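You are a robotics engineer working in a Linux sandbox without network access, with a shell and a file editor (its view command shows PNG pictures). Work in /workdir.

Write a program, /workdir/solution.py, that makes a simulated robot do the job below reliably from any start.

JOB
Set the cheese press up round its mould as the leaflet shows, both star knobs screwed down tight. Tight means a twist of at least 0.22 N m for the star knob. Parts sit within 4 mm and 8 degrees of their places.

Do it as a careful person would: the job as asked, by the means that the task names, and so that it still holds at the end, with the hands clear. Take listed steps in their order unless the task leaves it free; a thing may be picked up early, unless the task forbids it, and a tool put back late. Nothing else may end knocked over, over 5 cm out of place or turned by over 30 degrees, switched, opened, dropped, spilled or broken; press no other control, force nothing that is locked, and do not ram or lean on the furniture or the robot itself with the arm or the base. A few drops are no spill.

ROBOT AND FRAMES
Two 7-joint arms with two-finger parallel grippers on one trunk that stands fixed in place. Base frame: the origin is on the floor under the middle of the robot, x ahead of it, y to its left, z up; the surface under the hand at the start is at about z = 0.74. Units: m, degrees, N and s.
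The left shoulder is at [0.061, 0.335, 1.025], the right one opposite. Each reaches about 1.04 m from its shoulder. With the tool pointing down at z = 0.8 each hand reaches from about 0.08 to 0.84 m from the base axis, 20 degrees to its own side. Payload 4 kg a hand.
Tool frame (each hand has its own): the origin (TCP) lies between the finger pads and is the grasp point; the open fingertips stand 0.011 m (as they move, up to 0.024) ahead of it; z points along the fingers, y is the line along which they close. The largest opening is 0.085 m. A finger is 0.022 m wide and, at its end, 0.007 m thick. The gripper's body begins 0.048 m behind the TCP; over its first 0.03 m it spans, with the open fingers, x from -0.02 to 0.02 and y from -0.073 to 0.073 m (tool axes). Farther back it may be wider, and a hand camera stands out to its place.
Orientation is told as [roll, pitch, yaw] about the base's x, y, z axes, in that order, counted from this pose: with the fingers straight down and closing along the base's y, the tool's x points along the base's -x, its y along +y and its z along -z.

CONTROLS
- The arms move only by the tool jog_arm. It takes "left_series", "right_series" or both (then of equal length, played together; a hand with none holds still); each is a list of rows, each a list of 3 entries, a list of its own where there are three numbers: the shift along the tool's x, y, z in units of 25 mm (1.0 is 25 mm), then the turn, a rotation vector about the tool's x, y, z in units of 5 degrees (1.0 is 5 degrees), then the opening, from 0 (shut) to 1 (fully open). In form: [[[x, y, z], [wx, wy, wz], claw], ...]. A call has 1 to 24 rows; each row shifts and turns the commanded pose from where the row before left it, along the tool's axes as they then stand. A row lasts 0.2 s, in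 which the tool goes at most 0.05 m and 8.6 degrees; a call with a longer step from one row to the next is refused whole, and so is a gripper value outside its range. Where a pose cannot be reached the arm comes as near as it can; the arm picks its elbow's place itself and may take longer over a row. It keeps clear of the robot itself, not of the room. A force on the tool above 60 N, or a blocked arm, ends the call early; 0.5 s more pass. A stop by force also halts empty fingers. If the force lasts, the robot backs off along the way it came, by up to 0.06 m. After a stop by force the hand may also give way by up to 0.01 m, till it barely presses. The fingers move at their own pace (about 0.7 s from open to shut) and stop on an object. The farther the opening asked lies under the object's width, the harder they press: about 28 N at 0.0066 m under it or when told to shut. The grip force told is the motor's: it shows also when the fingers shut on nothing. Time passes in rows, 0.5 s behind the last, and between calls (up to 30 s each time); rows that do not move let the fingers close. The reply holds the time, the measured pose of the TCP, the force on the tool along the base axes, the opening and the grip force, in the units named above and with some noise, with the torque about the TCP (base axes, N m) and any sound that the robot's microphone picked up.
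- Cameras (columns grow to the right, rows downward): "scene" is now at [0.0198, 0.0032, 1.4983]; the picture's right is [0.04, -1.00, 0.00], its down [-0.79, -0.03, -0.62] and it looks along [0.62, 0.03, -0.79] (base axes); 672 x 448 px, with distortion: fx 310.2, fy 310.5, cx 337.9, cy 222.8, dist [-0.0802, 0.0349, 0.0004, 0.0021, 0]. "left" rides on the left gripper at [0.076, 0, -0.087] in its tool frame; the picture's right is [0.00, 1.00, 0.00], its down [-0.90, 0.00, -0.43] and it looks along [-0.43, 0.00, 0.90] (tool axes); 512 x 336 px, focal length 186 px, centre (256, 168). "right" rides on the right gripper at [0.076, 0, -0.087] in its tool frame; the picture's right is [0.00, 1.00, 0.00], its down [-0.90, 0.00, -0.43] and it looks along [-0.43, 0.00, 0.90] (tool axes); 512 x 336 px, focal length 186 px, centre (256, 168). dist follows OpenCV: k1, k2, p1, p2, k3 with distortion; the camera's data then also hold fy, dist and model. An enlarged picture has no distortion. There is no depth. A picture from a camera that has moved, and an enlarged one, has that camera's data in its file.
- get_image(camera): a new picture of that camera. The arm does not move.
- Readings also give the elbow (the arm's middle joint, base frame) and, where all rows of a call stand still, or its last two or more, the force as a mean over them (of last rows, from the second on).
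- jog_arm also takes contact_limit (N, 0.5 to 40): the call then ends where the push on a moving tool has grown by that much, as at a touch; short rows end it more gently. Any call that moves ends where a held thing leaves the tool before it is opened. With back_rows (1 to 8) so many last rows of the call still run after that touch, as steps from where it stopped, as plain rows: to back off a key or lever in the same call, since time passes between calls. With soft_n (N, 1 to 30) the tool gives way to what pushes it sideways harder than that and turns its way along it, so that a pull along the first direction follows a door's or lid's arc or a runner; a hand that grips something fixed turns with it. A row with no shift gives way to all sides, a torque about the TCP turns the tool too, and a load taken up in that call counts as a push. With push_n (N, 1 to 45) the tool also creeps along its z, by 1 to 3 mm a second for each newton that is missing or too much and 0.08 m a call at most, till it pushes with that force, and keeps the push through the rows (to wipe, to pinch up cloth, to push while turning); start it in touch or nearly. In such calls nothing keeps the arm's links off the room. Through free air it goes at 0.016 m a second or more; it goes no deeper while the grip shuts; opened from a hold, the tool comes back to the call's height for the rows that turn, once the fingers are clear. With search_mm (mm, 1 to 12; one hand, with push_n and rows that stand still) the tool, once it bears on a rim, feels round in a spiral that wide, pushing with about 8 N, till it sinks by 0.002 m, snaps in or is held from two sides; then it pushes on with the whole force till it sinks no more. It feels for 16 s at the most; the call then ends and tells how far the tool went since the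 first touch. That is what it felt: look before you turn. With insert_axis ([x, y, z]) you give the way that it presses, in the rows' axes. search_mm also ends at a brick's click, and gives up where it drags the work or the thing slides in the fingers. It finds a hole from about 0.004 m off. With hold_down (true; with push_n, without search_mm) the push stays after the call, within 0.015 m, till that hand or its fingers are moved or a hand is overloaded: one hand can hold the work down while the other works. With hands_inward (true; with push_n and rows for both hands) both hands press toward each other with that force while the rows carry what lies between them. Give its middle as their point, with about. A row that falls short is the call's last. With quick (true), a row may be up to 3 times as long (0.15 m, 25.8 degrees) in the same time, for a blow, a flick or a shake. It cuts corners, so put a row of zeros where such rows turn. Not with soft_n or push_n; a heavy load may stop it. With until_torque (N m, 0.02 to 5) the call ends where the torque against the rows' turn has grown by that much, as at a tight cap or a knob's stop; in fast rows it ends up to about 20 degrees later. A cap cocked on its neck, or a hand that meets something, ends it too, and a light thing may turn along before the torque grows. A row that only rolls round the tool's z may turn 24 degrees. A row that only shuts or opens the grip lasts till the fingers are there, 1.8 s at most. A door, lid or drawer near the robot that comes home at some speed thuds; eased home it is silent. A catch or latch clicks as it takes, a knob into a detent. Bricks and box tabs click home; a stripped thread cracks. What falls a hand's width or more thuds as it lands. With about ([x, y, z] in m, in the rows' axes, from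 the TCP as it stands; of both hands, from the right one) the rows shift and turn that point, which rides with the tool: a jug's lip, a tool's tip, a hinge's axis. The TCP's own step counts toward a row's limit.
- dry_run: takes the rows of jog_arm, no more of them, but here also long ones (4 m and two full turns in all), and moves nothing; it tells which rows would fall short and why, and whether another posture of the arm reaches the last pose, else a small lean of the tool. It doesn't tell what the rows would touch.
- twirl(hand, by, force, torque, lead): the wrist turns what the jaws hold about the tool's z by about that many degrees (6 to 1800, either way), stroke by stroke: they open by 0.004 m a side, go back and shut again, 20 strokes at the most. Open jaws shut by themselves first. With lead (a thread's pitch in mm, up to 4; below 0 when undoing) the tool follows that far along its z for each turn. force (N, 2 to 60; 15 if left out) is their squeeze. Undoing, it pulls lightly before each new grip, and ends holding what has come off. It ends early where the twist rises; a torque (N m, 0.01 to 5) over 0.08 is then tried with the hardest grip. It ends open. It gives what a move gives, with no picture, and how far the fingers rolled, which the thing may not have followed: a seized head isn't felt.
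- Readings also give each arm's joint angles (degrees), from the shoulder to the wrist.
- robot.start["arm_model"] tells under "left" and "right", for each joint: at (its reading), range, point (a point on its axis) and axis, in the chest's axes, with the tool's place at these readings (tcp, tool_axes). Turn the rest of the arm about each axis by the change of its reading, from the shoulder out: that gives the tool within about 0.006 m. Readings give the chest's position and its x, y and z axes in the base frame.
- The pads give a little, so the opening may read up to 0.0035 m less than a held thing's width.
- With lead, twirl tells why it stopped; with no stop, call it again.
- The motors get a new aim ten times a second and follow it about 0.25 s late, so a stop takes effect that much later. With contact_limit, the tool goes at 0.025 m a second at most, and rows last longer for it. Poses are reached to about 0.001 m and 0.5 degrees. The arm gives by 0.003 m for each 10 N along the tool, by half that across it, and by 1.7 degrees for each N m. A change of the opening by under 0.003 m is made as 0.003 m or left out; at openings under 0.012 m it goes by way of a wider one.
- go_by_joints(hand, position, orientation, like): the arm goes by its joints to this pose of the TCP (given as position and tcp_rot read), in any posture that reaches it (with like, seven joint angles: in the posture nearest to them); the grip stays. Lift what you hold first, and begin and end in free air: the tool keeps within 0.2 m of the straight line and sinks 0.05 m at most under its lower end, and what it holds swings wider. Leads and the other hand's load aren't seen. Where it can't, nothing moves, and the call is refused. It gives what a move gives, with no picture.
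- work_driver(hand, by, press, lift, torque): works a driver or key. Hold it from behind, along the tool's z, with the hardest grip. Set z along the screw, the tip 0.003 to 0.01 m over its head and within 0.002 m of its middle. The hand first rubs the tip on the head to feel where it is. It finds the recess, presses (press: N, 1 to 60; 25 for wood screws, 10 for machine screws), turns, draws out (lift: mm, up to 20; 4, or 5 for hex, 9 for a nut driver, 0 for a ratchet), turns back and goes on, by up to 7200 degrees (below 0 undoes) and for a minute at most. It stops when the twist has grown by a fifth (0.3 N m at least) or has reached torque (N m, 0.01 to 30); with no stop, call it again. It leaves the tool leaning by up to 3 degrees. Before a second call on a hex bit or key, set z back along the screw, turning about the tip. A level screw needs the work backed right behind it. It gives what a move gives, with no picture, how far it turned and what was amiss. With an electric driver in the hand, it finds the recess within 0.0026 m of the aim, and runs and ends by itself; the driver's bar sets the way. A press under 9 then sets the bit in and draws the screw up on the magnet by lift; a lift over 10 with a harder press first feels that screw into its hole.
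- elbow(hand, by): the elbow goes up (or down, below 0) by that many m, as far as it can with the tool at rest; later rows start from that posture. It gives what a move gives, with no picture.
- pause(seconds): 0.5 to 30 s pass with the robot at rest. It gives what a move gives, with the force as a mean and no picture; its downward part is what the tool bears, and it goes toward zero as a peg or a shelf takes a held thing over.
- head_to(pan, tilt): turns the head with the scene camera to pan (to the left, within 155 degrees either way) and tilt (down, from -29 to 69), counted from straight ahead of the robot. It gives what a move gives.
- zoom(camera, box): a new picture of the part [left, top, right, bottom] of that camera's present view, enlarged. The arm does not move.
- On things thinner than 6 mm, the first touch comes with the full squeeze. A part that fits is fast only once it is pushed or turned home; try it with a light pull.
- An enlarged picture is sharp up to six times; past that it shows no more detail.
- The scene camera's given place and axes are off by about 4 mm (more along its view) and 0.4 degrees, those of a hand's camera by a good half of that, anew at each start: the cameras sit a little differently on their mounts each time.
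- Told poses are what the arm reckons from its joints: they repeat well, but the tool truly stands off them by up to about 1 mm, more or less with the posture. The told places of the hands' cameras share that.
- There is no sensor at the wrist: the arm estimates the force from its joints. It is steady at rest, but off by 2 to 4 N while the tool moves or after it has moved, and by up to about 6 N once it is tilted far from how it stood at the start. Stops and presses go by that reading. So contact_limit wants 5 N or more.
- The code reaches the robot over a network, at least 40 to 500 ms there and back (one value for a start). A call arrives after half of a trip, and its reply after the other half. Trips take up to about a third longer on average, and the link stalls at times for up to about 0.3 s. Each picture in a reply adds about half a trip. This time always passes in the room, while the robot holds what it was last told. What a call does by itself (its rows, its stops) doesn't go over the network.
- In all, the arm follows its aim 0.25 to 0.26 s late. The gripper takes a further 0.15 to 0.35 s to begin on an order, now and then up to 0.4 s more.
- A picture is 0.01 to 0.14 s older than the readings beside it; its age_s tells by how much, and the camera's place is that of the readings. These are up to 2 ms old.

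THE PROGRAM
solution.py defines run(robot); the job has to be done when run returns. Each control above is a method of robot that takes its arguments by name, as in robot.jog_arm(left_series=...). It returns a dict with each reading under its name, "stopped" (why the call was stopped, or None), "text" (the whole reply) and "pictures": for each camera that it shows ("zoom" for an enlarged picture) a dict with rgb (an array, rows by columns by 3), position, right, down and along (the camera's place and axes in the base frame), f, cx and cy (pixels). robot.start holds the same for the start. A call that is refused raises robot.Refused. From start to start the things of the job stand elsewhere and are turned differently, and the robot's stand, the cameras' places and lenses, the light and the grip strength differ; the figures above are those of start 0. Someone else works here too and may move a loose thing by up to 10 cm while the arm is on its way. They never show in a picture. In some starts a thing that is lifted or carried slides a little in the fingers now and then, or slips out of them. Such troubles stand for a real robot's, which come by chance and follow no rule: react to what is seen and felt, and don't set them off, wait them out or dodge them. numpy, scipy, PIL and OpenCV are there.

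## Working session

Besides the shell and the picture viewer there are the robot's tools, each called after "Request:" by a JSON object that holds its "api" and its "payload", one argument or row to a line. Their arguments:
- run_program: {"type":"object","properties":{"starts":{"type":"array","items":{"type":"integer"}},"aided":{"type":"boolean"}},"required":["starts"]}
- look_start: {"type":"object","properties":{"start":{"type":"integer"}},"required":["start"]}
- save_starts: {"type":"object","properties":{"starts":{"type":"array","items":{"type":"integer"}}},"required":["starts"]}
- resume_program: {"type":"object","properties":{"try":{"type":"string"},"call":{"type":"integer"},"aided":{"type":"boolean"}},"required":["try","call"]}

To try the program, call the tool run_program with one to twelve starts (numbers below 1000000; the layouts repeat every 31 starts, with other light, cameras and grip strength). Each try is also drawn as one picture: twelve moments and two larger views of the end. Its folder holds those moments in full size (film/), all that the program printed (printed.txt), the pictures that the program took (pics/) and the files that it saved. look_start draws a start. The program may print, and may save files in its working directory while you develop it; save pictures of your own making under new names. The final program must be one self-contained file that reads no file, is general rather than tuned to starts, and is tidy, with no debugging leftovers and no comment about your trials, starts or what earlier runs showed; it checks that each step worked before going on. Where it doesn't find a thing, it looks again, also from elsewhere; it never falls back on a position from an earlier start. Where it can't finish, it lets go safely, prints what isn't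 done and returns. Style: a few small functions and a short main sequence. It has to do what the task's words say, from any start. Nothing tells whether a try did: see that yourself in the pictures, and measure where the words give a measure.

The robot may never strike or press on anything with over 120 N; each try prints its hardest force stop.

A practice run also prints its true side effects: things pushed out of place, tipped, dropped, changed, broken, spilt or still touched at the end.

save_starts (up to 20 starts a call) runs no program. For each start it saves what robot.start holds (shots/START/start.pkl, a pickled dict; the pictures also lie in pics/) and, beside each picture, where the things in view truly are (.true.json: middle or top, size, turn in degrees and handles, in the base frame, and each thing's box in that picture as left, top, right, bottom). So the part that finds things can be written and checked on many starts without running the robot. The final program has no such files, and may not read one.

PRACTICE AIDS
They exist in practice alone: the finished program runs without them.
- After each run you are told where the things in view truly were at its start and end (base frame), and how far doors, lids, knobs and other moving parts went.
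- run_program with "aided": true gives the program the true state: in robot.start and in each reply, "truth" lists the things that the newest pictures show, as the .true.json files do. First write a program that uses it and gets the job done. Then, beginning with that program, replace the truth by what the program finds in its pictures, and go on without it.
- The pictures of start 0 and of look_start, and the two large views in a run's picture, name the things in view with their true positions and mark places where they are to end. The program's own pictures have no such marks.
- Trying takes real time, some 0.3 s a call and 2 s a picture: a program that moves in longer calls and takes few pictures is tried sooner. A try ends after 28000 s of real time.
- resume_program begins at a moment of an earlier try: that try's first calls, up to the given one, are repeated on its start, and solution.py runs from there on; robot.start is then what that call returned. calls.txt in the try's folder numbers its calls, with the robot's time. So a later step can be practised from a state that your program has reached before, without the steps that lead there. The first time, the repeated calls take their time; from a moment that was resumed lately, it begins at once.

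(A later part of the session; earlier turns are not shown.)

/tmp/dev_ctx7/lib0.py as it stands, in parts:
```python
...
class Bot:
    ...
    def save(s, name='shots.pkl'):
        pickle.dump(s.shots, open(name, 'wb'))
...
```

```bash
cd /workdir/runs/029_start93; cut -c1-900 log.txt | head -20; cat joints.txt
```

```text
[0 r0 c1] left {'at': [-3.47, 32.71, -41.96, 77.18, 21.66, 78.16, 141.71], 'range': [[-175.0, 175.0], [-126.0, 126.0], [-175.0, 175.0], [2.0, 145.0], [-175.0, 175.0], [-117.0, 117.0], [-175.0, 175.0]], 'point': [[0.06, 0.33, -0.1284], [0.0597, 0.3354, 0.0], [0.1728, 0.3486, 0.177], [0.283, 0.3505, 0.3563], [0.4398, 0.2192, 0.3159], [0.521, 0.1548, 0.2941], [0.5209, 0.1546, 0.1267]], 'axis': [[0.0, 0.0, -1.0], [-0.0605, 0.9982, 0.0], [0.5394, 0.0327, 0.8414], [0.5166, 0.7763, -0.3613], [0.7681, -0.6066, -0.2052], [0.6198, 0.7848, -0.0001], [-0.0001, -0.0001, -1.0]], 'slides': [False, False, False, False, False, False, False], 'tcp': [0.5209, 0.1546, -0.0154], 'tool_axes': [[-1.0, 0.0002, 0.0001], [0.0002, 1.0, -0.0001], [-0.0001, -0.0001, -1.0]]}
[0 r0 c1] right {'at': [-34.59, 39.3, -65.14, 81.01, 35.51, 81.75, 149.64], 'range': [[-175.0, 175.0], [-126.0, 126.0], [-175.0, 175.0], [2.0, 145.0], [-175.0, 175.0], [-117.0, 117.0], [-175.0, 175.0]], 'point': [[0.06, -0.33, -0.1284], [0.057, -0.3344, 0.0], [0.163, -0.4153, 0.1628], [0.2706, -0.4862, 0.3293], [0.4466, -0.3774, 0.3033], [0.537, -0.3244, 0.2882], [0.5372, -0.3241, 0.1208]], 'axis': [[0.0, 0.0, 1.0], [0.5677, 0.8233, 0.0], [-0.5215, 0.3595, -0.7738], [-0.3394, 0.7447, 0.5747], [-0.8547, -0.4993, 0.1421], [-0.5044, 0.8635, -0.0004], [-0.0014, -0.0004, 1.0]], 'slides': [False, False, False, False, False, False, False], 'tcp': [0.5374, -0.3241, -0.0213], 'tool_axes': [[-1.0, 0.0011, -0.0014], [0.0011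, 1.0, 0.0004], [0.0014, 0.0004, -1.0]]}
[0 r1 c1] calibrated left 0.90 [-0.56  3.4   0.07 -0.01 -0.03  0.12]
[6 r8 c2] calibrated right 0.90 [ 0.69  0.61 -3.46  0.07  0.07 -0.02]
2 left jog_arm [-2, 31, -43, 67, 20, 90, 144] el [271, 346, 1389] at [521, 155, 1080] tw -180 lean 0
6 left go_by_joints [-80, 11, -38, 96, 7, 75, 131] el [66, 406, 1439] at [300, 600, 1050] tw -90 lean 0
8 right jog_arm [-33, 36, -66, 70, 33, 93, 153] el [258, -470, 1369] at [537, -324, 1081] tw 180 lean 0
11 right go_by_joints [-81, 11, -39, 96, 7, 75, 131] el [65, -407, 1439] at [300, -600, 1050] tw 90 lean 0
17 left jog_arm [7, 46, -37, 54, 26, 88, 45] el [359, 300, 1319] at [608, 112, 997] tw -81 lean 0
19 left jog_arm [14, 52, -35, 41, 27, 93, 45] el [383, 259, 1286] at [634, 72, 993] tw -80 lean 0
22 left jog_arm [17, 50, -22, 41, 16, 91, -31] el [369, 241, 1296] at [634, 72, 993] tw -0 lean 0
26 left jog_arm [24, 36, -11, 70, 8, 60, -96] el [288, 233, 1365] at [600, 11, 985] tw 60 lean 15
31 left jog_arm [6, 45, -51, 69, 40, 67, 65] el [351, 306, 1328] at [600, 11, 984] tw -120 lean 15
32 left jog_arm [6, 44, -51, 69, 40, 68, 65] el [350, 306, 1328] at [600, 11, 986] tw -120 lean 15
38 left jog_arm [-87, 11, -56, 100, 7, 73, 96] el [56, 403, 1439] at [333, 535, 1043] tw -67 lean 2
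40 left jog_arm [-90, 13, -51, 96, 10, 76, 97] el [53, 423, 1435] at [300, 600, 1050] tw -60 lean 0
45 left jog_arm [5, 47, -44, 54, 30, 88, 21] el [366, 313, 1313] at [608, 112, 996] tw -60 lean 0
47 left jog_arm [12, 53, -41, 41, 32, 93, 22] el [389, 269, 1280] at [634, 72, 993] tw -60 lean 0
50 left jog_arm [15, 51, -28, 41, 21, 91, -53] el [374, 250, 1293] at [634, 72, 992] tw 20 lean 0
53 left jog_arm [19, 37, -22, 70, 16, 60, -101] el [301, 253, 1361] at [599, 11, 985] tw 60 lean 15
58 left jog_arm [3, 48, -61, 69, 48, 71, 61] el [369, 321, 1310] at [599, 11, 985] tw -120 lean 15
59 left jog_arm [3, 48, -61, 69, 48, 71, 61] el [369, 321, 1310] at [599, 11, 985] tw -120 lean 15
65 left jog_arm [-100, 25, -86, 100, 24, 78, 76] el [18, 500, 1407] at [334, 536, 1042] tw -67 lean 2
67 left jog_arm [-104, 27, -82, 96, 27, 82, 79] el [4, 508, 1402] at [301, 601, 1050] tw -60 lean 0
72 left jog_arm [2, 50, -52, 54, 37, 90, 18] el [379, 326, 1300] at [608, 113, 996] tw -60 lean 0
74 left jog_arm [10, 55, -50, 41, 39, 95, 20] el [398, 277, 1269] at [634, 72, 992] tw -60 lean 0
78 left jog_arm [13, 52, -38, 41, 29, 93, -56] el [385, 264, 1284] at [634, 72, 992] tw 20 lean 0
80 left jog_arm [14, 39, -32, 70, 24, 62, -106] el [316, 271, 1353] at [599, 12, 984] tw 60 lean 15
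86 left jog_arm [1, 51, -68, 69, 54, 74, 58] el [385, 331, 1292] at [599, 11, 984] tw -120 lean 15
87 left jog_arm [2, 51, -68, 69, 54, 74, 58] el [385, 331, 1292] at [599, 11, 984] tw -120 lean 15
92 left jog_arm [-98, 36, -98, 100, 35, 84, 64] el [12, 566, 1370] at [334, 535, 1043] tw -67 lean 2
94 left jog_arm [-104, 38, -96, 96, 38, 89, 66] el [-13, 573, 1361] at [300, 601, 1050] tw -60 lean 0
100 left jog_arm [1, 52, -58, 54, 42, 92, 16] el [387, 335, 1290] at [608, 113, 996] tw -60 lean 0
102 left jog_arm [9, 56, -56, 41, 44, 96, 18] el [405, 284, 1262] at [634, 73, 992] tw -60 lean 0
105 left jog_arm [11, 54, -44, 41, 34, 94, -58] el [392, 271, 1276] at [634, 73, 991] tw 20 lean 0
108 left jog_arm [11, 41, -38, 70, 29, 63, -109] el [327, 285, 1347] at [600, 12, 984] tw 60 lean 15
113 left jog_arm [1, 53, -72, 68, 58, 77, 56] el [394, 334, 1281] at [600, 11, 984] tw -120 lean 15
114 left jog_arm [1, 53, -72, 68, 58, 77, 56] el [394, 334, 1281] at [600, 11, 984] tw -120 lean 15
120 left jog_arm [-96, 42, -103, 100, 40, 89, 56] el [16, 602, 1343] at [332, 535, 1042] tw -66 lean 2
122 left jog_arm [-103, 44, -102, 96, 43, 94, 60] el [-15, 606, 1334] at [299, 600, 1049] tw -60 lean 0
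128 left jog_arm [0, 52, -62, 54, 45, 93, 14] el [391, 340, 1285] at [608, 114, 998] tw -60 lean 0
130 left jog_arm [9, 57, -59, 40, 47, 98, 17] el [408, 286, 1257] at [634, 72, 993] tw -60 lean 0
134 left jog_arm [10, 54, -48, 41, 37, 95, -59] el [396, 276, 1273] at [634, 73, 993] tw 20 lean 0
137 left jog_arm [9, 42, -44, 69, 34, 65, -112] el [336, 294, 1340] at [600, 11, 985] tw 60 lean 15
142 left jog_arm [0, 55, -76, 68, 62, 79, 54] el [403, 339, 1269] at [600, 11, 985] tw -120 lean 15
143 left jog_arm [0, 55, -76, 68, 62, 79, 54] el [403, 339, 1269] at [600, 12, 985] tw -120 lean 15
149 left jog_arm [-95, 46, -107, 101, 43, 93, 52] el [22, 625, 1322] at [333, 535, 1042] tw -67 lean 2
151 left jog_arm [-101, 48, -106, 96, 46, 98, 55] el [-10, 629, 1313] at [300, 601, 1050] tw -60 lean 0
156 left jog_arm [-1, 54, -66, 54, 48, 95, 13] el [397, 343, 1276] at [608, 113, 996] tw -60 lean 0
158 left jog_arm [8, 58, -62, 41, 50, 98, 16] el [412, 289, 1252] at [634, 72, 992] tw -60 lean 0
161 left jog_arm [10, 56, -52, 40, 41, 96, -60] el [401, 279, 1266] at [634, 72, 993] tw 20 lean 0
164 left jog_arm [7, 43, -48, 69, 37, 66, -114] el [343, 301, 1335] at [599, 11, 985] tw 60 lean 15
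170 left jog_arm [0, 57, -79, 68, 64, 81, 53] el [408, 340, 1262] at [600, 11, 984] tw -120 lean 15
170 left jog_arm [0, 56, -79, 69, 64, 81, 53] el [408, 340, 1262] at [600, 11, 984] tw -120 lean 15
176 left jog_arm [-93, 49, -109, 100, 45, 95, 49] el [29, 640, 1308] at [333, 536, 1041] tw -67 lean 2
178 left jog_arm [-100, 50, -108, 96, 48, 100, 54] el [-8, 641, 1301] at [299, 600, 1049] tw -60 lean 0
184 left jog_arm [-1, 55, -68, 53, 50, 96, 13] el [401, 345, 1272] at [609, 113, 996] tw -60 lean 0
185 left jog_arm [8, 59, -64, 40, 51, 99, 16] el [415, 291, 1248] at [634, 73, 993] tw -60 lean 0
189 left jog_arm [9, 56, -55, 41, 43, 96, -61] el [404, 284, 1263] at [634, 73, 993] tw 20 lean 0
191 left jog_arm [6, 44, -50, 69, 39, 67, -115] el [349, 305, 1330] at [600, 12, 984] tw 60 lean 15
197 left jog_arm [0, 57, -80, 69, 65, 82, 53] el [410, 342, 1259] at [599, 11, 985] tw -120 lean 15
198 left jog_arm [0, 57, -80, 69, 65, 81, 53] el [410, 342, 1259] at [599, 12, 985] tw -120 lean 15
203 left jog_arm [-92, 50, -111, 100, 46, 97, 47] el [34, 650, 1297] at [333, 536, 1042] tw -67 lean 2
205 left jog_arm [-99, 51, -109, 96, 48, 101, 53] el [-5, 647, 1294] at [300, 600, 1049] tw -60 lean 0
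```

```bash
cd /workdir/runs; python3 - <<'E'
from PIL import Image
im=Image.open('028_start97/film.png'); print(im.size)
w,h=im.size
im.crop((0,int(h*.55),w,h)).save('/tmp/m.png')
E
for s in 97 103 95; do echo "== $s"; grep -E "turned|  base|  knob|TIGHT|TROUBLE|strokes" 028_start$s/log.txt | awk '/strokes/{f=1} f' | python3 -c "
import sys,re
out=[];cur=''
for l in sys.stdin:
    l=l.strip(); t=l.split()[0][1:]; r=l.split('] ',1)[1].strip()
    n=re.findall(r'-?\d+\.?\d*',r)
    if r.startswith('turned'): cur=f't{t} turn {float(n[0]):.0f}'+('S' if 'True' in r else '')+f' d({n[1]},{n[2]}) M{n[7]}'
    elif r.startswith('base'): cur+=f' | base {n[0]} ({float(n[1]):.0f},{float(n[2]):.0f}) {float(n[6]):.1f}'
    elif r.startswith('knob'): out.append(cur+f' | went {float(n[1]):.0f} z{n[-1]}'); cur=''
    else: out.append(cur+' '+r[:60]); cur=''
keep=[i for i,o in enumerate(out) if 'TIGHT' in o or 'TROUBLE' in o or 'strokes' in o or 'S d' in o]
show=sorted({j for i in keep for j in range(max(i-3,0),i+1)})
for j in show: print(out[j])
"; done | cut -c1-130 | head -120
```

```text
(1280, 1000)
== 97
 strokes 3.75 left 0.00 117.94 270
t1173 turn 270 d(0.4,0.25) M-0.06 | base 0.64 (-0,-0) 0.1 | went 270 z157.44
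t1195 turn 270 d(0.47,0.53) M-0.08 | base 0.62 (-0,1) -0.0 | went 269 z156.50
t1211 turn 58 d(-0.2,-0.02) M-0.15 | base 0.61 (-1,-1) 0.2 | went 59 z156.30
 strokes 6.70 right 22.00 101.28 150
t1423 turn 150 d(-1.96,-0.42) M0.18 | base 0.68 (1,-1) -0.9 | went 149 z157.27
t1438 turn 150 d(-1.89,-0.57) M0.13 | base 0.64 (1,-2) -0.9 | went 149 z156.76
t1452 turn 73 d(0.02,-0.72) M0.01 | base 0.72 (-0,-1) -0.3 | went 73 z156.50
t1461 turn 16S d(-0.93,0.12) M0.07 | base 0.62 (1,1) -0.7 | went 15 z156.45
t1469 turn 1S d(0.12,0.11) M0.03 | base 0.63 (1,-1) -0.8 | went -1 z156.45
t1478 turn 20 d(-0.33,0.26) M0.26 | base 0.26 (28,-11) -18.4 | went 12 z156.41
 TROUBLE the knob is not where it was
 | base 0.72 (-5,-2) -0.1 | base 0.75 (1,1) -0.0 strokes 8.16 left 22.00 26.78 90
 | base 0.73 (-1,-1) 0.0 | went 0 z157.58
t1547 turn 90 d(-0.03,0.64) M0.16 | base 0.73 (-0,1) 0.4 | went 90 z157.27
t1559 turn 88S d(-0.11,0.72) M-0.15 | base 0.71 (-1,0) -0.9 | went 82 z156.98
t1569 turn 15S d(0.34,0.22) M0.09 | base 0.72 (0,0) 0.1 | went -1 z156.99
t1578 turn 15S d(0.07,0.16) M-0.02 | base 0.68 (0,-0) -0.0 | went 0 z156.98
t1587 turn 15S d(0.48,0.05) M-0.17 | base 0.72 (0,-0) -0.2 | went 0 z156.98
t1595 turn 15S d(1.58,0.17) M-0.23 | base 0.71 (0,-0) -0.1 | went -1 z156.99
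t1603 turn 15S d(0.17,0.37) M-0.16 | base 0.72 (-0,0) -0.0 | went 0 z156.99
t1612 turn 15S d(0.46,0.1) M-0.21 | base 0.71 (0,-0) 0.0 | went -0 z156.99
t1620 turn 15S d(0.46,0.34) M-0.11 | base 0.72 (-0,0) -0.0 | went -0 z156.99
t1628 turn 14S d(0.74,0.37) M-0.06 | base 0.73 (0,-0) 0.1 | went -0 z156.99
t1637 turn 15S d(0.43,0.04) M-0.07 | base 0.71 (0,0) -0.2 | went 1 z156.98
t1645 turn 15S d(0.7,0.16) M-0.03 | base 0.72 (0,-0) -0.1 | went -1 z156.99
t1654 turn 15S d(0.18,0.22) M-0.19 | base 0.72 (-0,-0) 0.0 | went 0 z156.99
t1662 turn 16S d(0.6,-0.64) M-0.16 | base 0.72 (0,-0) -0.4 | went -0 z156.99
t1671 turn 15S d(0.28,0.09) M-0.06 | base 0.73 (0,-0) -0.0 | went 0 z156.99
t1680 turn 15S d(0.37,0.13) M-0.07 | base 0.71 (-0,0) 0.1 | went -0 z156.99
t1688 turn 15S d(0.1,0.15) M-0.07 | base 0.73 (-0,-0) -0.1 | went 0 z156.98
t1696 turn 15S d(1.1,0.29) M-0.18 | base 0.68 (0,0) -0.0 | went -0 z156.99
t1705 turn 16S d(1.41,0.41) M-0.10 | base 0.70 (0,-0) -0.1 | went -0 z156.99
t1714 turn 15S d(1.42,0.65) M-0.17 | base 0.69 (0,0) -0.1 | went 1 z156.98
t1722 turn 15S d(1.09,0.41) M-0.08 | base 0.73 (-0,0) 0.0 | went 0 z156.98
t1731 turn 15S d(1.05,0.34) M-0.07 | base 0.75 (-0,-0) -0.1 | went -0 z156.98
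t1739 turn 16S d(1.11,0.31) M-0.14 | base 0.73 (-0,-0) 0.1 | went -0 z156.99
t1748 turn 17S d(0.59,-0.22) M-0.21 | base 0.72 (1,0) -0.3 | went 1 z156.98
t1757 turn 16S d(1.53,-0.41) M-0.21 | base 0.74 (-0,-0) -0.3 | went -1 z156.99
t1765 turn 15S d(1.44,1.67) M-0.03 | base 0.71 (-0,1) 0.6 | went 0 z156.98
t1774 turn 15S d(0.67,0.07) M-0.06 | base 0.74 (0,-0) -0.0 | went -0 z156.99
t1782 turn 17S d(0.21,0.03) M-0.23 | base 0.71 (-0,0) -0.1 | went 1 z156.98
t1790 turn 15S d(0.54,0.5) M0.02 | base 0.75 (0,-0) 0.0 | went 0 z156.98
t1799 turn 16S d(0.27,-0.42) M-0.19 | base 0.72 (0,-0) -0.3 | went -1 z156.99
t1808 turn 15S d(1.19,0.39) M0.10 | base 0.74 (-0,-0) -0.0 | went 0 z156.99
t1816 turn 15S d(0.39,0.23) M-0.01 | base 0.73 (0,0) 0.1 | went -0 z156.99
t1825 turn 16S d(1.04,0.5) M-0.18 | base 0.74 (-0,0) -0.0 | went 0 z156.99
t1834 turn 15S d(1.06,0.46) M-0.14 | base 0.76 (0,-0) 0.0 | went 1 z156.98
t1842 turn 17S d(0.71,-0.8) M-0.23 | base 0.72 (0,-1) -0.5 | went 0 z156.98
t1851 turn 16S d(0.76,-0.04) M-0.25 | base 0.75 (-0,-0) -0.2 | went -0 z156.98
t1860 turn 16S d(-0.54,0.04) M-0.11 | base 0.74 (-0,-0) -0.1 | went -0 z156.99
t1868 turn 16S d(-0.39,0.4) M-0.07 | base 0.74 (-0,0) 0.0 | went 0 z156.98
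t1877 turn 16S d(0.32,0.37) M-0.04 | base 0.71 (0,0) -0.0 | went 0 z156.98
t1886 turn 16S d(0.2,0.13) M0.11 | base 0.74 (0,0) -0.1 | went -0 z156.98
t1894 turn 17S d(0.56,0.2) M0.03 | base 0.70 (-0,0) 0.1 | went 0 z156.98
t1903 turn 16S d(0.21,-0.01) M-0.03 | base 0.74 (-0,-0) -0.0 | went -0 z156.98
t1911 turn 16S d(0.94,0.36) M-0.04 | base 0.74 (0,0) 0.0 | went -0 z156.99
t1920 turn 17S d(-0.01,0.03) M-0.19 | base 0.72 (-0,-0) -0.1 | went 0 z156.99
t1929 turn 16S d(0.48,0.02) M-0.05 | base 0.74 (0,-0) 0.0 | went 0 z156.98
t1937 turn 16S d(0.5,0.21) M-0.22 | base 0.75 (0,0) -0.1 | went 0 z156.98
t1946 turn 15S d(0.63,0.36) M-0.08 | base 0.74 (-0,0) 0.1 | went -1 z156.99
t1954 turn 16S d(0.8,0.17) M-0.04 | base 0.74 (0,-0) -0.1 | went 1 z156.98
t1963 turn 16S d(0.01,0.02) M-0.12 | base 0.74 (0,0) 0.0 | went -1 z156.99
t1971 turn 17S d(0.44,0.55) M-0.27 | base 0.74 (-0,0) 0.0 | went 0 z156.99
t1980 turn 16S d(0.28,0.49) M-0.24 | base 0.73 (-0,0) 0.1 | went 0 z156.98
t1988 turn 16S d(0.92,-0.18) M-0.23 | base 0.76 (0,-0) -0.1 | went 0 z156.98
t1997 turn 16S d(0.38,0.16) M-0.24 | base 0.74 (0,-0) 0.1 | went -1 z156.99
t2006 turn 16S d(0.33,0.22) M-0.12 | base 0.72 (-0,0) -0.0 | went 1 z156.99
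t2014 turn 16S d(-0.37,0.22) M-0.14 | base 0.74 (-0,-0) -0.1 | went -1 z156.99
t2023 turn 16S d(0.66,0.08) M-0.16 | base 0.74 (0,0) -0.0 | went 1 z156.98
t2032 turn 17S d(0.75,0.49) M-0.14 | base 0.75 (-0,-0) 0.0 | went -1 z156.99
t2040 turn 15S d(0.49,0.25) M-0.06 | base 0.74 (0,0) -0.0 | went 0 z156.99
t2049 turn 17S d(0.42,-0.2) M0.04 | base 0.75 (-0,-0) -0.2 | went -0 z156.99
t2058 turn 16S d(0.77,0.21) M-0.09 | base 0.75 (-0,0) 0.0 | went 0 z156.99
t2067 turn 16S d(-0.15,-0.14) M-0.15 | base 0.74 (0,-0) -0.0 | went 0 z156.99
t2076 turn 16S d(0.98,0.36) M-0.14 | base 0.73 (0,-0) -0.0 | went -0 z156.99
t2084 turn 18S d(0.95,-0.01) M-0.25 | base 0.71 (0,-0) -0.2 | went 0 z156.98
t2093 turn 16S d(0.59,0.28) M-0.13 | base 0.76 (0,-0) 0.1 | went 0 z156.98
t2102 turn 17S d(0.16,0.21) M-0.06 | base 0.73 (-0,0) -0.0 | went -0 z156.99
t2110 turn 17S d(0.05,0.06) M-0.08 | base 0.75 (0,-0) -0.1 | went -1 z156.99
t2119 turn 17S d(0.59,-0.02) M0.06 | base 0.75 (0,-0) -0.1 | went 1 z156.98
t2128 turn 17S d(0.53,0.26) M-0.09 | base 0.72 (0,0) 0.0 | went -0 z156.99
t2137 turn 16S d(0.02,0.09) M-0.12 | base 0.75 (0,0) -0.1 | went 0 z156.99
t2146 turn 17S d(0.3,-0.18) M-0.10 | base 0.74 (-0,-0) 0.0 | went 0 z156.98
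t2156 turn 16S d(0.57,0.34) M-0.08 | base 0.76 (-0,-0) 0.1 | went -0 z156.98
t2164 turn 16S d(0.63,0.28) M-0.19 | base 0.78 (-0,0) -0.0 | went -1 z156.99
t2174 turn 17S d(0.15,0.12) M-0.14 | base 0.74 (0,0) -0.0 | went 0 z156.98
t2182 turn 16S d(0.29,0.08) M0.07 | base 0.75 (-0,-0) -0.0 | went 0 z156.98
t2191 turn 17S d(1.08,0.25) M-0.12 | base 0.72 (-0,0) 0.1 | went -1 z156.99
t2200 turn 17S d(-0.41,0.13) M-0.30 | base 0.74 (-0,-0) -0.0 | went -0 z156.99
t2209 turn 16S d(0.57,0.42) M-0.07 | base 0.72 (0,0) -0.1 | went 0 z156.98
t2218 turn 16S d(0.47,0.55) M-0.23 | base 0.75 (0,-0) 0.0 | went -1 z156.99
t2226 turn 16S d(0.36,0.) M0.00 | base 0.75 (0,-0) -0.2 | went 0 z156.99
t2235 turn 16S d(0.36,0.13) M-0.06 | base 0.74 (-0,-0) 0.1 | went 0 z156.99
t2244 turn 17S d(0.3,0.19) M0.00 | base 0.74 (0,-0) 0.0 | went -0 z156.99
t2253 turn 17S d(1.2,0.48) M-0.33 | base 0.73 (0,0) -0.1 | went 0 z156.98
t2262 turn 18S d(-0.2,0.14) M-0.15 | base 0.76 (-0,-0) 0.0 | went -1 z156.99
t2271 turn 16S d(0.24,0.19) M0.04 | base 0.74 (0,0) 0.0 | went 0 z156.99
t2280 turn 17S d(0.19,0.08) M-0.12 | base 0.73 (0,-0) -0.1 | went 0 z156.99
t2289 turn 17S d(0.44,0.17) M-0.22 | base 0.74 (0,0) 0.1 | went 0 z156.99
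t2298 turn 17S d(0.2,0.05) M-0.24 | base 0.75 (0,-0) -0.0 | went -0 z156.99
t2306 turn 16S d(-0.11,-0.04) M0.10 | base 0.73 (0,0) -0.0 | went -0 z156.99
t2315 turn 18S d(-0.31,-0.04) M-0.34 | base 0.76 (-0,-0) 0.0 | went 0 z156.99
t2323 turn 17S d(0.17,0.41) M0.01 | base 0.73 (0,0) -0.1 | went 0 z156.99
 TROUBLE the knob does not run down
 | base 0.67 (0,-0) -0.0 | base 0.77 (1,1) 0.0 strokes 8.77 left 22.00 32.55 90
 | base 0.73 (-1,-1) 0.0 | went 0 z157.12
t2371 turn 6S d(-0.09,0.91) M-0.23 | base 0.72 (-0,0) 0.4 | went -5 z157.14
t2380 turn 23S d(0.69,-0.27) M-0.15 | base 0.70 (1,0) -0.5 | went 5 z157.12
t2388 turn 4S d(0.53,0.49) M-0.08 | base 0.71 (0,0) 0.1 | went -3 z157.13
t2395 turn 7S d(0.51,0.35) M-0.16 | base 0.71 (0,0) 0.1 | went -1 z157.14
t2404 turn 23S d(0.01,-0.32) M-0.15 | base 0.74 (-0,-0) -0.4 | went 4 z157.12
t2413 turn 25S d(-0.36,-0.43) M-0.25 | base 0.70 (1,-0) 0.1 | went -4 z157.14
 strokes 3.70 right 0.00 127.74 210
 | base 0.59 (0,1) -0.1 | went -2 z157.60
t2443 turn 32S d(0.3,0.28) M-0.31 | base 0.68 (5,-6) -5.6 | went 14 z157.56
t2451 turn 6S d(-0.15,-0.52) M-0.19 | base 0.33 (-0,-0) 0.0 | went 6 z157.53
t2458 turn 2S d(-0.54,-1.18) M-0.26 | base 0.62 (2,-5) -2.9 | went -1 z157.54
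 TIGHT 0 4.52
```

View /tmp/m.png

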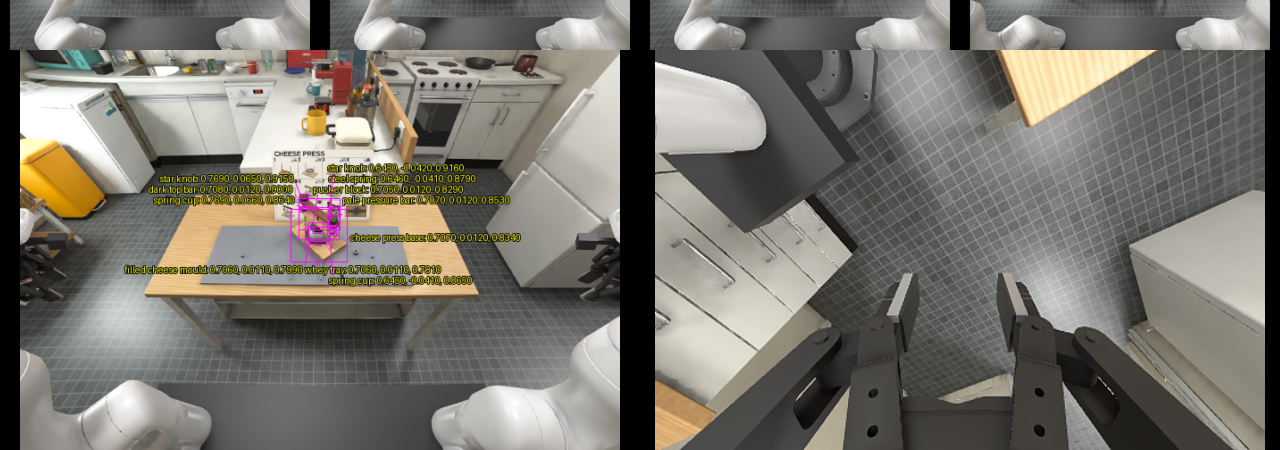

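```bash
cd /workdir/runs; cat > ../dev/kl.sh <<'E'
#!/bin/bash
# kl.sh RUNDIR : condensed knob log
grep -E "turned|  base|  knob|TIGHT|TROUBLE|strokes" /workdir/runs/$1/log.txt | awk '/strokes/{f=1} f' | python3 -c "
import sys,re
out=[];cur=''
for l in sys.stdin:
    l=l.strip(); t=l.split()[0][1:]; r=l.split('] ',1)[1].strip()
    n=re.findall(r'-?\d+\.?\d*',r)
    if r.startswith('turned'): cur=f't{t} turn {float(n[0]):.0f}'+('S' if 'True' in r else '')+f' d({float(n[1]):.0f},{float(n[2]):.0f}) M{n[7]} o{n[8]}'
    elif r.startswith('base'): cur+=f' |b {n[0]} ({float(n[1]):.0f},{float(n[2]):.0f}) {float(n[6]):.1f}'
    elif r.startswith('knob'): out.append(cur+f' |went {float(n[1]):.0f} z{n[-1]} e{float(n[-2]):.1f}'); cur=''
    else: out.append(r[:60]); cur=''
keep=[i for i,o in enumerate(out) if 'TIGHT' in o or 'TROUBLE' in o or 'strokes' in o or 'S d' in o]
show=sorted({j for i in keep for j in range(max(i-${2:-2},0),i+1)})
for j in show: print(out[j])
"
E
chmod +x ../dev/kl.sh; ../dev/kl.sh 028_start97 | tail -22; for s in 103 95 93; do echo == $s; ../dev/kl.sh 028_start$s 3 | head -34; done
```

```text
 |b 0.73 (-1,-1) 0.0 |went 0 z157.12 e-0.9
t2371 turn 6S d(-0,1) M-0.23 o33.60 |b 0.72 (-0,0) 0.4 |went -5 z157.14 e-0.8
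t2380 turn 23S d(1,-0) M-0.15 o32.40 |b 0.70 (1,0) -0.5 |went 5 z157.12 e-1.0
t2388 turn 4S d(1,0) M-0.08 o34.00 |b 0.71 (0,0) 0.1 |went -3 z157.13 e-0.8
t2395 turn 7S d(1,0) M-0.16 o33.60 |b 0.71 (0,0) 0.1 |went -1 z157.14 e-1.0
t2404 turn 23S d(0,-0) M-0.15 o32.40 |b 0.74 (-0,-0) -0.4 |went 4 z157.12 e-0.9
t2413 turn 25S d(-0,-0) M-0.25 o33.20 |b 0.70 (1,-0) 0.1 |went -4 z157.14 e-1.0
strokes 3.70 right 0.00 127.74 210
 |b 0.59 (0,1) -0.1 |went -2 z157.60 e0.0
t2443 turn 32S d(0,0) M-0.31 o32.40 |b 0.68 (5,-6) -5.6 |went 14 z157.56 e-0.1
t2451 turn 6S d(-0,-1) M-0.19 o32.40 |b 0.33 (-0,-0) 0.0 |went 6 z157.53 e-0.1
t2458 turn 2S d(-1,-1) M-0.26 o32.80 |b 0.62 (2,-5) -2.9 |went -1 z157.54 e-0.4
TIGHT 0 4.52
strokes 9.68 left 33.00 27.88 90
 |b 0.72 (-0,-1) -0.1 |went -0 z157.14 e-1.0
t2488 turn 10S d(2,1) M0.03 o33.60 |b 0.67 (-0,0) 0.4 |went 2 z157.13 e-1.3
t2496 turn 7S d(0,1) M-0.09 o34.00 |b 0.53 (1,1) 0.7 |went -1 z157.14 e-1.2
t2504 turn 9S d(-1,-1) M-0.07 o33.60 |b 0.68 (0,-0) 0.1 |went 0 z157.13 e-1.1
t2513 turn 27S d(1,1) M-0.13 o32.80 |b 0.52 (-1,1) -0.5 |went 3 z157.12 e-0.9
t2522 turn 3S d(1,-2) M-0.09 o32.80 |b 0.63 (1,-1) -0.8 |went 2 z157.12 e-1.1
t2531 turn 0S d(-1,-0) M-0.06 o32.80 |b 0.55 (0,-0) -0.3 |went -0 z157.12 e-0.9
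TIGHT 1 1.20
== 103
strokes 2.97 right 0.00 129.13 210
t1415 turn 210 d(0,-2) M0.07 o33.90 |b 0.73 (-0,-0) 0.0 |went 210 z157.42 e-1.0
t1437 turn 210 d(0,-1) M0.02 o33.60 |b 0.74 (0,0) 0.1 |went 209 z156.70 e-1.1
t1456 turn 114 d(1,-0) M-0.03 o32.90 |b 0.54 (0,-1) -0.1 |went 113 z156.30 e-0.3
strokes 2.97 right 0.00 113.55 210
t1698 turn 210 d(-0,-1) M0.02 o32.50 |b 0.61 (0,0) -0.1 |went 204 z156.72 e-0.6
t1717 turn 62 d(0,1) M0.22 o32.90 |b 0.60 (-0,-3) -0.7 |went 62 z156.50 e-0.4
t1728 turn 20 d(-0,0) M0.34 o33.60 |b 0.64 (-1,-0) -0.3 |went 0 z156.50 e-0.3
t1740 turn 14S d(0,0) M0.00 o32.50 |b 0.58 (-0,1) -0.1 |went -1 z156.50 e-0.4
t1752 turn 19 d(-0,1) M0.17 o32.90 |b 0.34 (25,0) -17.7 |went 1 z156.50 e-0.0
TIGHT 0 -0.19
strokes 2.97 right 0.00 128.22 210
t1836 turn 20 d(0,0) M0.20 o33.60 |b 0.63 (0,1) 0.0 |went 20 z155.89 e-0.7
t1849 turn 20 d(-1,-0) M0.12 o33.60 |b 0.54 (-0,0) -0.1 |went 20 z155.82 e-0.7
t1860 turn 20 d(-0,-0) M0.22 o33.60 |b 0.60 (-0,-0) -0.1 |went 20 z155.75 e-0.7
t1872 turn 14S d(0,-0) M-0.01 o33.60 |b 0.68 (0,0) -0.0 |went 12 z155.71 e-0.8
t1884 turn 20 d(-0,0) M0.15 o33.30 |b 0.68 (0,0) -0.1 |went 1 z155.71 e-0.8
t1902 turn 19S d(0,0) M0.03 o32.50 |b 0.57 (1,-1) 0.2 |went 0 z155.71 e-0.6
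t1912 turn 1S d(1,0) M-0.05 o32.50 |b 0.55 (-1,0) -1.0 |went -2 z155.71 e-0.5
TIGHT 1 169.95
strokes 2.97 right 0.00 123.98 210
 |b 0.54 (0,1) -0.1 |went -0 z156.50 e-0.3
t1936 turn 17S d(-1,1) M-0.16 o32.50 |b 0.63 (2,-1) -1.8 |went -1 z156.51 e-0.2
t1946 turn 2S d(-0,1) M-0.08 o32.90 |b 0.57 (1,1) -1.3 |went 0 z156.51 e-0.5
TIGHT 2 -1.13
== 95
strokes 3.47 left 0.00 71.21 210
t1453 turn 210 d(-0,0) M-0.07 o34.10 |b 0.46 (-0,0) 0.3 |went 210 z157.43 e0.4
t1472 turn 210 d(0,1) M-0.05 o34.10 |b 0.52 (-0,-1) 0.3 |went 210 z156.70 e0.4
t1489 turn 115 d(-0,1) M-0.14 o33.50 |b 0.63 (-1,0) -0.1 |went 115 z156.30 e0.4
strokes 3.47 right 0.00 133.84 210
t1706 turn 210 d(0,1) M0.18 o32.90 |b 0.70 (-0,-0) -0.1 |went 210 z156.72 e0.8
t1722 turn 63 d(1,1) M0.14 o33.50 |b 0.76 (0,-2) -0.3 |went 64 z156.50 e0.9
t1732 turn 20 d(0,0) M0.08 o33.20 |b 0.51 (-0,0) -0.1 |went -0 z156.50 e1.1
t1740 turn 8S d(-0,-0) M0.04 o32.90 |b 0.60 (-1,-0) -0.3 |went -1 z156.50 e0.9
t1750 turn 19 d(-0,-0) M0.29 o34.10 |b 0.59 (-0,0) -0.3 |went 1 z156.50 e1.3
TIGHT 0 0.24
strokes 3.47 left 0.00 71.86 210
t1842 turn 20 d(1,0) M-0.05 o34.10 |b 0.67 (1,0) -0.3 |went 19 z155.82 e0.5
t1852 turn 20 d(0,-0) M0.02 o34.10 |b 0.74 (-0,-6) -0.0 |went 20 z155.75 e0.8
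t1862 turn 19 d(0,0) M0.11 o34.10 |b 0.72 (0,3) -0.1 |went 15 z155.70 e0.2
t1872 turn 16S d(0,0) M-0.24 o32.50 |b 0.70 (0,2) -0.1 |went -1 z155.71 e0.1
t1887 turn 15S d(0,0) M-0.29 o32.50 |b 0.67 (-0,-1) 0.2 |went 1 z155.70 e0.5
TIGHT 1 172.09
strokes 3.47 right 0.00 130.18 210
t1918 turn 19 d(0,0) M0.49 o32.90 |b 0.66 (-0,-1) 0.1 |went 0 z156.50 e1.2
t1928 turn 19 d(0,-0) M0.32 o33.50 |b 0.77 (-0,-0) 0.0 |went -0 z156.50 e1.1
t1938 turn 19 d(0,0) M0.30 o33.20 |b 0.80 (-0,-0) -0.4 |went 0 z156.50 e0.9
TIGHT 2 0.57
== 93
strokes 3.40 left 0.00 112.54 270
t1104 turn 270 d(-1,-1) M0.06 o33.50 |b 0.56 (-0,-0) -0.1 |went 270 z157.43 e0.6
t1126 turn 270 d(-1,-1) M0.06 o33.10 |b 0.57 (0,-0) 0.0 |went 271 z156.49 e0.6
t1143 turn 56 d(0,0) M-0.06 o33.50 |b 0.59 (-2,-1) 0.2 |went 57 z156.30 e0.4
strokes 3.46 right 0.00 158.75 270
t1312 turn 270 d(0,-1) M0.00 o33.50 |b 0.63 (-0,0) -0.1 |went 270 z157.44 e0.5
t1334 turn 270 d(-0,-0) M0.18 o32.40 |b 0.62 (-0,-0) -0.4 |went 266 z156.52 e0.2
t1351 turn 20 d(0,0) M0.23 o33.10 |b 0.49 (0,-1) -0.1 |went 5 z156.50 e0.5
t1359 turn 6S d(-0,0) M-0.11 o32.40 |b 0.52 (-0,-0) 0.1 |went -1 z156.50 e0.5
t1366 turn 1S d(0,1) M0.14 o32.80 |b 0.56 (0,0) 0.1 |went -0 z156.50 e0.4
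TIGHT 0 4.43
strokes 3.43 left 0.00 113.08 270
t1446 turn 20 d(-0,-0) M0.13 o32.80 |b 0.64 (-0,-0) 0.1 |went 20 z155.88 e0.4
t1454 turn 20 d(0,-0) M0.09 o32.80 |b 0.72 (0,0) -0.0 |went 20 z155.81 e0.6
t1463 turn 20 d(-0,-0) M0.05 o32.80 |b 0.64 (-0,0) 0.0 |went 20 z155.75 e0.3
t1472 turn 13S d(1,1) M-0.15 o32.80 |b 0.51 (-1,0) -1.4 |went 11 z155.71 e0.4
TROUBLE the base is not where it was
TROUBLE the base is not where it was
strokes 3.47 left 0.00 76.54 210
 |b 0.65 (-0,-1) 0.2 |went -0 z157.71 e-0.9
TROUBLE the fingers missed the knob
strokes 3.47 left 0.00 76.39 210
 |b 0.66 (-0,-1) 0.2 |went -0 z157.92 e-1.0
TROUBLE the fingers missed the knob
strokes 3.47 left 0.00 76.72 210
 |b 0.65 (-0,-0) 0.3 |went 0 z157.67 e-1.2
TROUBLE the fingers missed the knob
strokes 3.47 left 0.00 76.13 210
 |b 0.67 (-0,-1) 0.2 |went -0 z157.65 e-0.8
TROUBLE the fingers missed the knob
strokes 3.47 left 0.00 77.00 210
 |b 0.68 (-0,-1) 0.3 |went 0 z157.50 e-1.0
TROUBLE the fingers missed the knob
strokes 3.47 left 0.00 76.57 210
```

```bash
cd /workdir/runs; cat ../dev/u.py; for s in 99 101 102 104; do echo == $s; grep -E "inspect (dark|pale)|plan (dark|pale)|^.*board" 028_start$s/log.txt | cut -c1-150 | head -7; done; grep -n -A32 "inspect pin" 028_start104/log.txt | cut -c1-170 | head -60
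```

```text
"""offline header: exec(open('/workdir/dev/u.py').read())"""
import glob,os,sys,json
sys.path.insert(0,'/workdir/dev')
from mont import mont
for _f in ['a_geom.py','b_view.py','c_fit.py','d_parts.py','e_arm.py','f_plan.py']+sorted(os.path.basename(x) for x in glob.glob('/workdir/dev/g_*.py'))+['h_job.py','z_dev.py','y_aided.py']:
    exec(compile(open('/workdir/dev/'+_f).read(),_f,'exec'))
def note(*a): print(*[fmt(x) for x in a])
def dev_shot(*a): pass
def load(run):
    p=sorted(glob.glob('/workdir/runs/'+run+'*'))[0]; out={}
    with open(p+'/views.pkl','rb') as f:
        while True:
            try: d=pickle.load(f)
            except EOFError: break
            out[d['n']]=d
    return out
def mk(d,pose=None):
    v=View(dict(d,rgb=cv2.imdecode(d['png'],1)),d['pose'] if pose is None else pose,[] if d['opening'] is None else [fingers(round(d['opening'])).placed(d['tool'])]); v.tool=d['tool']; return v
def draw(v,shape,pose,col=(0,255,0),k=2,im=None):
    if im is None: im=cv2.resize(v.rgb,None,fx=k,fy=k,interpolation=cv2.INTER_CUBIC)
    for u in v.outline(shape,pose)[1]: cv2.circle(im,tuple(np.round((u+.5)*k-.5).astype(int).tolist()),1,col,-1)
    return im
== 99
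[55 r61 c11] board 0.44 [592.23 -60.91 740.  ] 90.24 [786.23 -68.11 740.  ] [686.2  -48.64 750.  ]
[486 r819 c157] inspect pale bar 0.75 2 [531.57 -60.43 757.68] 0.96 [0.77 0.63 0.49]
[486 r819 c158] plan pale bar 2.39 (right 22.00 22.00 89.98 87.12)
[538 r907 c166] inspect pale bar 0.69 2 [684.77 -48.93 846.73] 2.58 [-0.58 -0.15  0.69]
[944 r1492 c255] inspect dark bar 0.68 2 [422.23  -1.36 740.12] 0.64 [1.44 0.93 0.71]
[944 r1493 c256] plan dark bar inf None
[1002 r1569 c277] inspect dark bar 0.67 2 [422.81  -1.68 739.94] 0.12 [2.12 0.61 0.47]
== 101
[34 r81 c11] board 0.45 [584.74  30.39 740.  ] 91.25 [778.69 -41.47 740.  ] [626.62  31.38 750.  ]
[377 r748 c154] inspect pale bar 0.69 2 [523.94  28.41 756.98] 1.16 [ 1.07 -0.6  -0.97]
[377 r749 c155] plan pale bar 1.75 (left 0.00 0.00 -88.18 -88.42)
[420 r819 c163] inspect pale bar 0.63 2 [625.64  31.72 848.49] 0.90 [-0.85  0.16  1.73]
[776 r1370 c265] inspect dark bar 0.72 2 [415.16 -66.83 740.49] 0.65 [ 2.32 -2.31  0.37]
[776 r1371 c266] plan dark bar inf None
[825 r1437 c284] inspect dark bar 0.73 2 [415.13 -66.85 739.82] 1.16 [ 2.21 -2.3  -0.29]
== 102
[40 r56 c11] board 0.43 [583.85  48.02 740.  ] 91.20 [761.81  44.01 740.  ] [651.45  52.41 750.  ]
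[357 r715 c118] inspect pale bar 0.74 2 [543.24 117.49 756.39] 26.85 [1.71 0.51 0.64]
[357 r717 c120] plan pale bar inf None
[428 r821 c154] inspect pale bar 0.81 2 [543.42 117.24 755.43] 24.16 [ 1.6   0.25 -0.23]
[428 r823 c155] plan pale bar inf None
[499 r931 c189] inspect pale bar 0.76 2 [543.14 116.92 756.  ] 26.04 [ 1.53 -0.11  0.23]
[499 r935 c191] plan pale bar inf None
== 104
[34 r65 c11] board 0.44 [692.12  90.61 740.  ] 90.03 [878.12  90.7  740.  ] [734.27  90.64 750.  ]
[372 r723 c122] inspect pale bar 0.76 2 [632.08  90.69 757.55] 0.35 [0.55 0.56 0.7 ]
[372 r727 c125] plan pale bar 8.15 (left 22.00 22.00 -90.04 -89.59)
[418 r794 c133] inspect pale bar 0.69 2 [733.96  91.68 846.76] 0.45 [-0.48  0.45  0.26]
160:[782 r1360 c222] inspect pin 0.62 2 [689.49 -99.94 751.33] 0.10 [-1.94  0.45  1.83]
161-[782 r1361 c223] plan pin 2.99 (left 22.00 22.00 -65.00 -65.02)
162-[803 r1378 c224] check pin 0.56 [-0.    0.64  1.19  0.14 -0.03  0.  ]
163-[808 r1382 c224] grip pin 8.00 [ 0.9  0.3 -0.8] [ 0.35  0.68  0.09  0.04 -0.08 -0.16]
164-[815 r1393 c225] held pin SLID [(0.56, [0.6, 0.0, 0.4, -0.0, 0.2, -0.0]), (0.73, [5.6, 0.0, -10.1, -0.1, -18.4, -0.2])] 8.00
165-[815 r1395 c227]   base 0.62 [ 0.33  0.97 -0.    0.    0.   -0.12]
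166-[815 r1398 c227] host pale bar 0.61 [ 0.57 -1.38  0.   -0.    0.   -0.  ] [-1.14  0.01 96.5 ]
167-[820 r1403 c227]     OFF [ 0.57  0.19  6.   -0.54 -0.24  0.13]
168-[820 r1403 c227] above [ 0.57  0.19  6.   -0.54 -0.24  0.13]
169-[821 r1409 c227]   STOP left jog_arm stopped in row 3 (left hand): the force on the tool changed by as much as was asked; the comman [729.6  89.4 925.6] [0.1 0.8 4.1]
170-[821 r1409 c227] lowered [-0.63  1.09 20.5   0.1  -0.19  0.12] [-1.1  2.6 10.3] [0.1 0.8 4.1] [-0.06  0.12 -0.04]
171-[824 r1417 c228] held pin steady [(0.73, [-0.1, 0.0, -0.0, 0.0, -0.1, -0.2]), (0.76, [7.7, -0.0, -9.1, -0.3, -0.1, -0.1])] 8.00
172-[824 r1422 c229]   base 0.65 [-0.08 -0.17 -0.    0.    0.   -0.05]
173-[824 r1425 c230] host pale bar 0.70 [ 0.23  0.35  0.   -0.   -0.   -0.  ] [-0.77 -0.18 96.5 ]
174-[829 r1430 c230]     OFF [ 0.3  -0.33  5.81 -0.31 -0.14  0.18]
175-[829 r1430 c230] above [ 0.3  -0.33  5.81 -0.31 -0.14  0.18]
176-[830 r1434 c230]   STOP left jog_arm stopped in row 2 (left hand): the force on the tool changed by as much as was asked; the comman [730.3  88.9 925.4] [ 0.  -1.7  3
177-[830 r1434 c230] lowered [-0.1   0.47 20.31 -0.13 -0.05 -0.22] [-2.2  0.1  8.4] [ 0.  -1.7  3.4] [ 0.16 -0.08  0.25]
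178-[847 r1515 c230]     OFF [ 0.5   1.1  -6.    0.21  0.01  0.46]
179-[847 r1515 c230] felt [ 0.4   1.57 14.31  0.09 -0.04  0.24] [-1.3  3.6  8.3] [-0.1  -0.01 -0.15]
180-[848 r1518 c230]     OFF [-1.7  -2.3  -4.2   0.34 -0.01  1.03]
181-[850 r1524 c231] held pin SLID [(0.23, [1.7, 0.0, 1.3, 0.0, 0.1, 0.0]), (0.76, [-1.3, -0.0, 5.6, -0.2, 4.2, -0.1])] 7.60
182-[850 r1528 c232]   base 0.62 [ 0.05  0.12 -0.    0.    0.    0.02]
183-[850 r1531 c232] host pale bar 0.70 [ 0.09  0.25 -0.    0.   -0.   -0.  ] [-0.51 -0.25 96.5 ]
184-[855 r1534 c232] above [ 0.3   0.23 -0.42  0.13  0.29 -0.16]
185-[858 r1541 c232]   STOP left jog_arm stopped in row 9 (left hand): the force on the tool changed by as much as was asked; the comman [730.7  90.2 922.2] [0.4 1.2 2.1]
186-[858 r1541 c232] lowered [ 0.8   0.33 10.98 -0.26 -0.07 -0.24] [-0.3 -0.4  0.8] [0.4 1.2 2.1] [-0.09  0.12 -0.1 ]
187-[869 r1599 c232]   STOP left jog_arm stopped in row 2 (left hand): it sank and bears again, or is held from two sides; the commanded [740.5  85.6 885.9] [-0.3 -0.5  4
188-[869 r1599 c232] felt [ 10.6   -4.27 -25.32  -2.53  -5.42   3.07] [-0.3 -0.5  4. ] [0.19 0.04 0.07]
189-[881 r1632 c235]   ends [(7, 0.22, -12), (179, 0.2, -41)]
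190-[887 r1648 c240]   ends [(89, 0.16, -42), (91, 0.11, -96)]
191:[887 r1648 c240] inspect pin 0.16 3 [772.18  75.64 849.49] 88.67 [-5.62  7.9  -7.79]
192-[887 r1655 c244]   base 0.42 [-0.06 -0.76 -0.   -0.    0.    0.13]
193-[887 r1655 c244] TROUBLE the pin is not where it was expected
194-[907 r1676 c247]   base 0.48 [ 0.01 -0.85 -0.    0.    0.   -0.2 ]
195-[916 r1688 c250]   ends [(90, 0.23, -15), (90, 0.23, -17)]
196-[923 r1700 c254]   ends [(90, 0.18, -55), (90, 0.17, -56)]
197:[923 r1700 c254] inspect pin 0.18 3 [721.32 134.74 875.59] 90.34 [-15.07  21.28  -7.09]
198-[923 r1705 c257]   base 0.49 [-0.05 -0.17 -0.    0.01 -0.    0.04]
199-[923 r1706 c258] TROUBLE the pin is not where it was expected
200-[942 r1723 c260]   base 0.44 [ 0.06  0.38 -0.    0.    0.    0.  ]
201-[952 r1740 c265]   survey dark bar [(1.04, [507.0, 121.0, 745.0], 1)]
202-[952 r1740 c265]   survey pin [(0.5, [792.0, -27.0, 782.0], 2)]
203-[952 r1745 c269]   survey knob [(1.08, [754.0, -297.0, 760.0], 2)]
204-[952 r1751 c273]   survey knob [(0.9, [688.0, 451.0, 760.0], 2)]
205-[982 r1777 c277]   ends [(8, 0.16, -34), (175, 0.13, -33)]
206:[982 r1777 c277] inspect pin 0.13 2 [777.81 -14.15 797.94] 174.79 [-13.32   9.78 -15.92]
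207-[982 r1777 c277] TROUBLE the pin is not where it was expected
208-[1007 r1798 c280]   base 0.48 [ 0.29  1.24 -0.   -0.    0.   -0.23]
209-[1017 r1809 c282]   ends [(4, 0.19, -25), (178, 0.26, -5)]
210-[1023 r1818 c286]   ends [(90, 0.17, -66), (90, 0.18, -58)]
211:[1023 r1818 c286] inspect pin 0.18 3 [750.49 122.11 888.24] 90.28 [13.89  9.3   5.58]
212-[1023 r1822 c289]   base 0.49 [ 0.42 -0.89 -0.    0.   -0.    0.08]
213-[1023 r1822 c289] TROUBLE the pin is not where it was expected
214-[1042 r1838 c292]   base 0.46 [-0.73  0.46 -0.    0.   -0.   -0.12]
215-[1051 r1855 c296]   survey dark bar [(1.04, [507.0, 121.0, 745.0], 1)]
216-[1051 r1855 c296]   survey pin [(0.4, [820.0, -39.0, 753.0], 90)]
217-[1051 r1862 c300]   survey knob [(1.09, [754.0, -297.0, 760.0], 2)]
218-[1051 r1870 c304]   survey knob [(0.91, [688.0, 451.0, 760.0], 2)]
219-[1091 r1907 c305]   survey pin [(0.64, [797.0, -48.0, 782.0], 5)]
```

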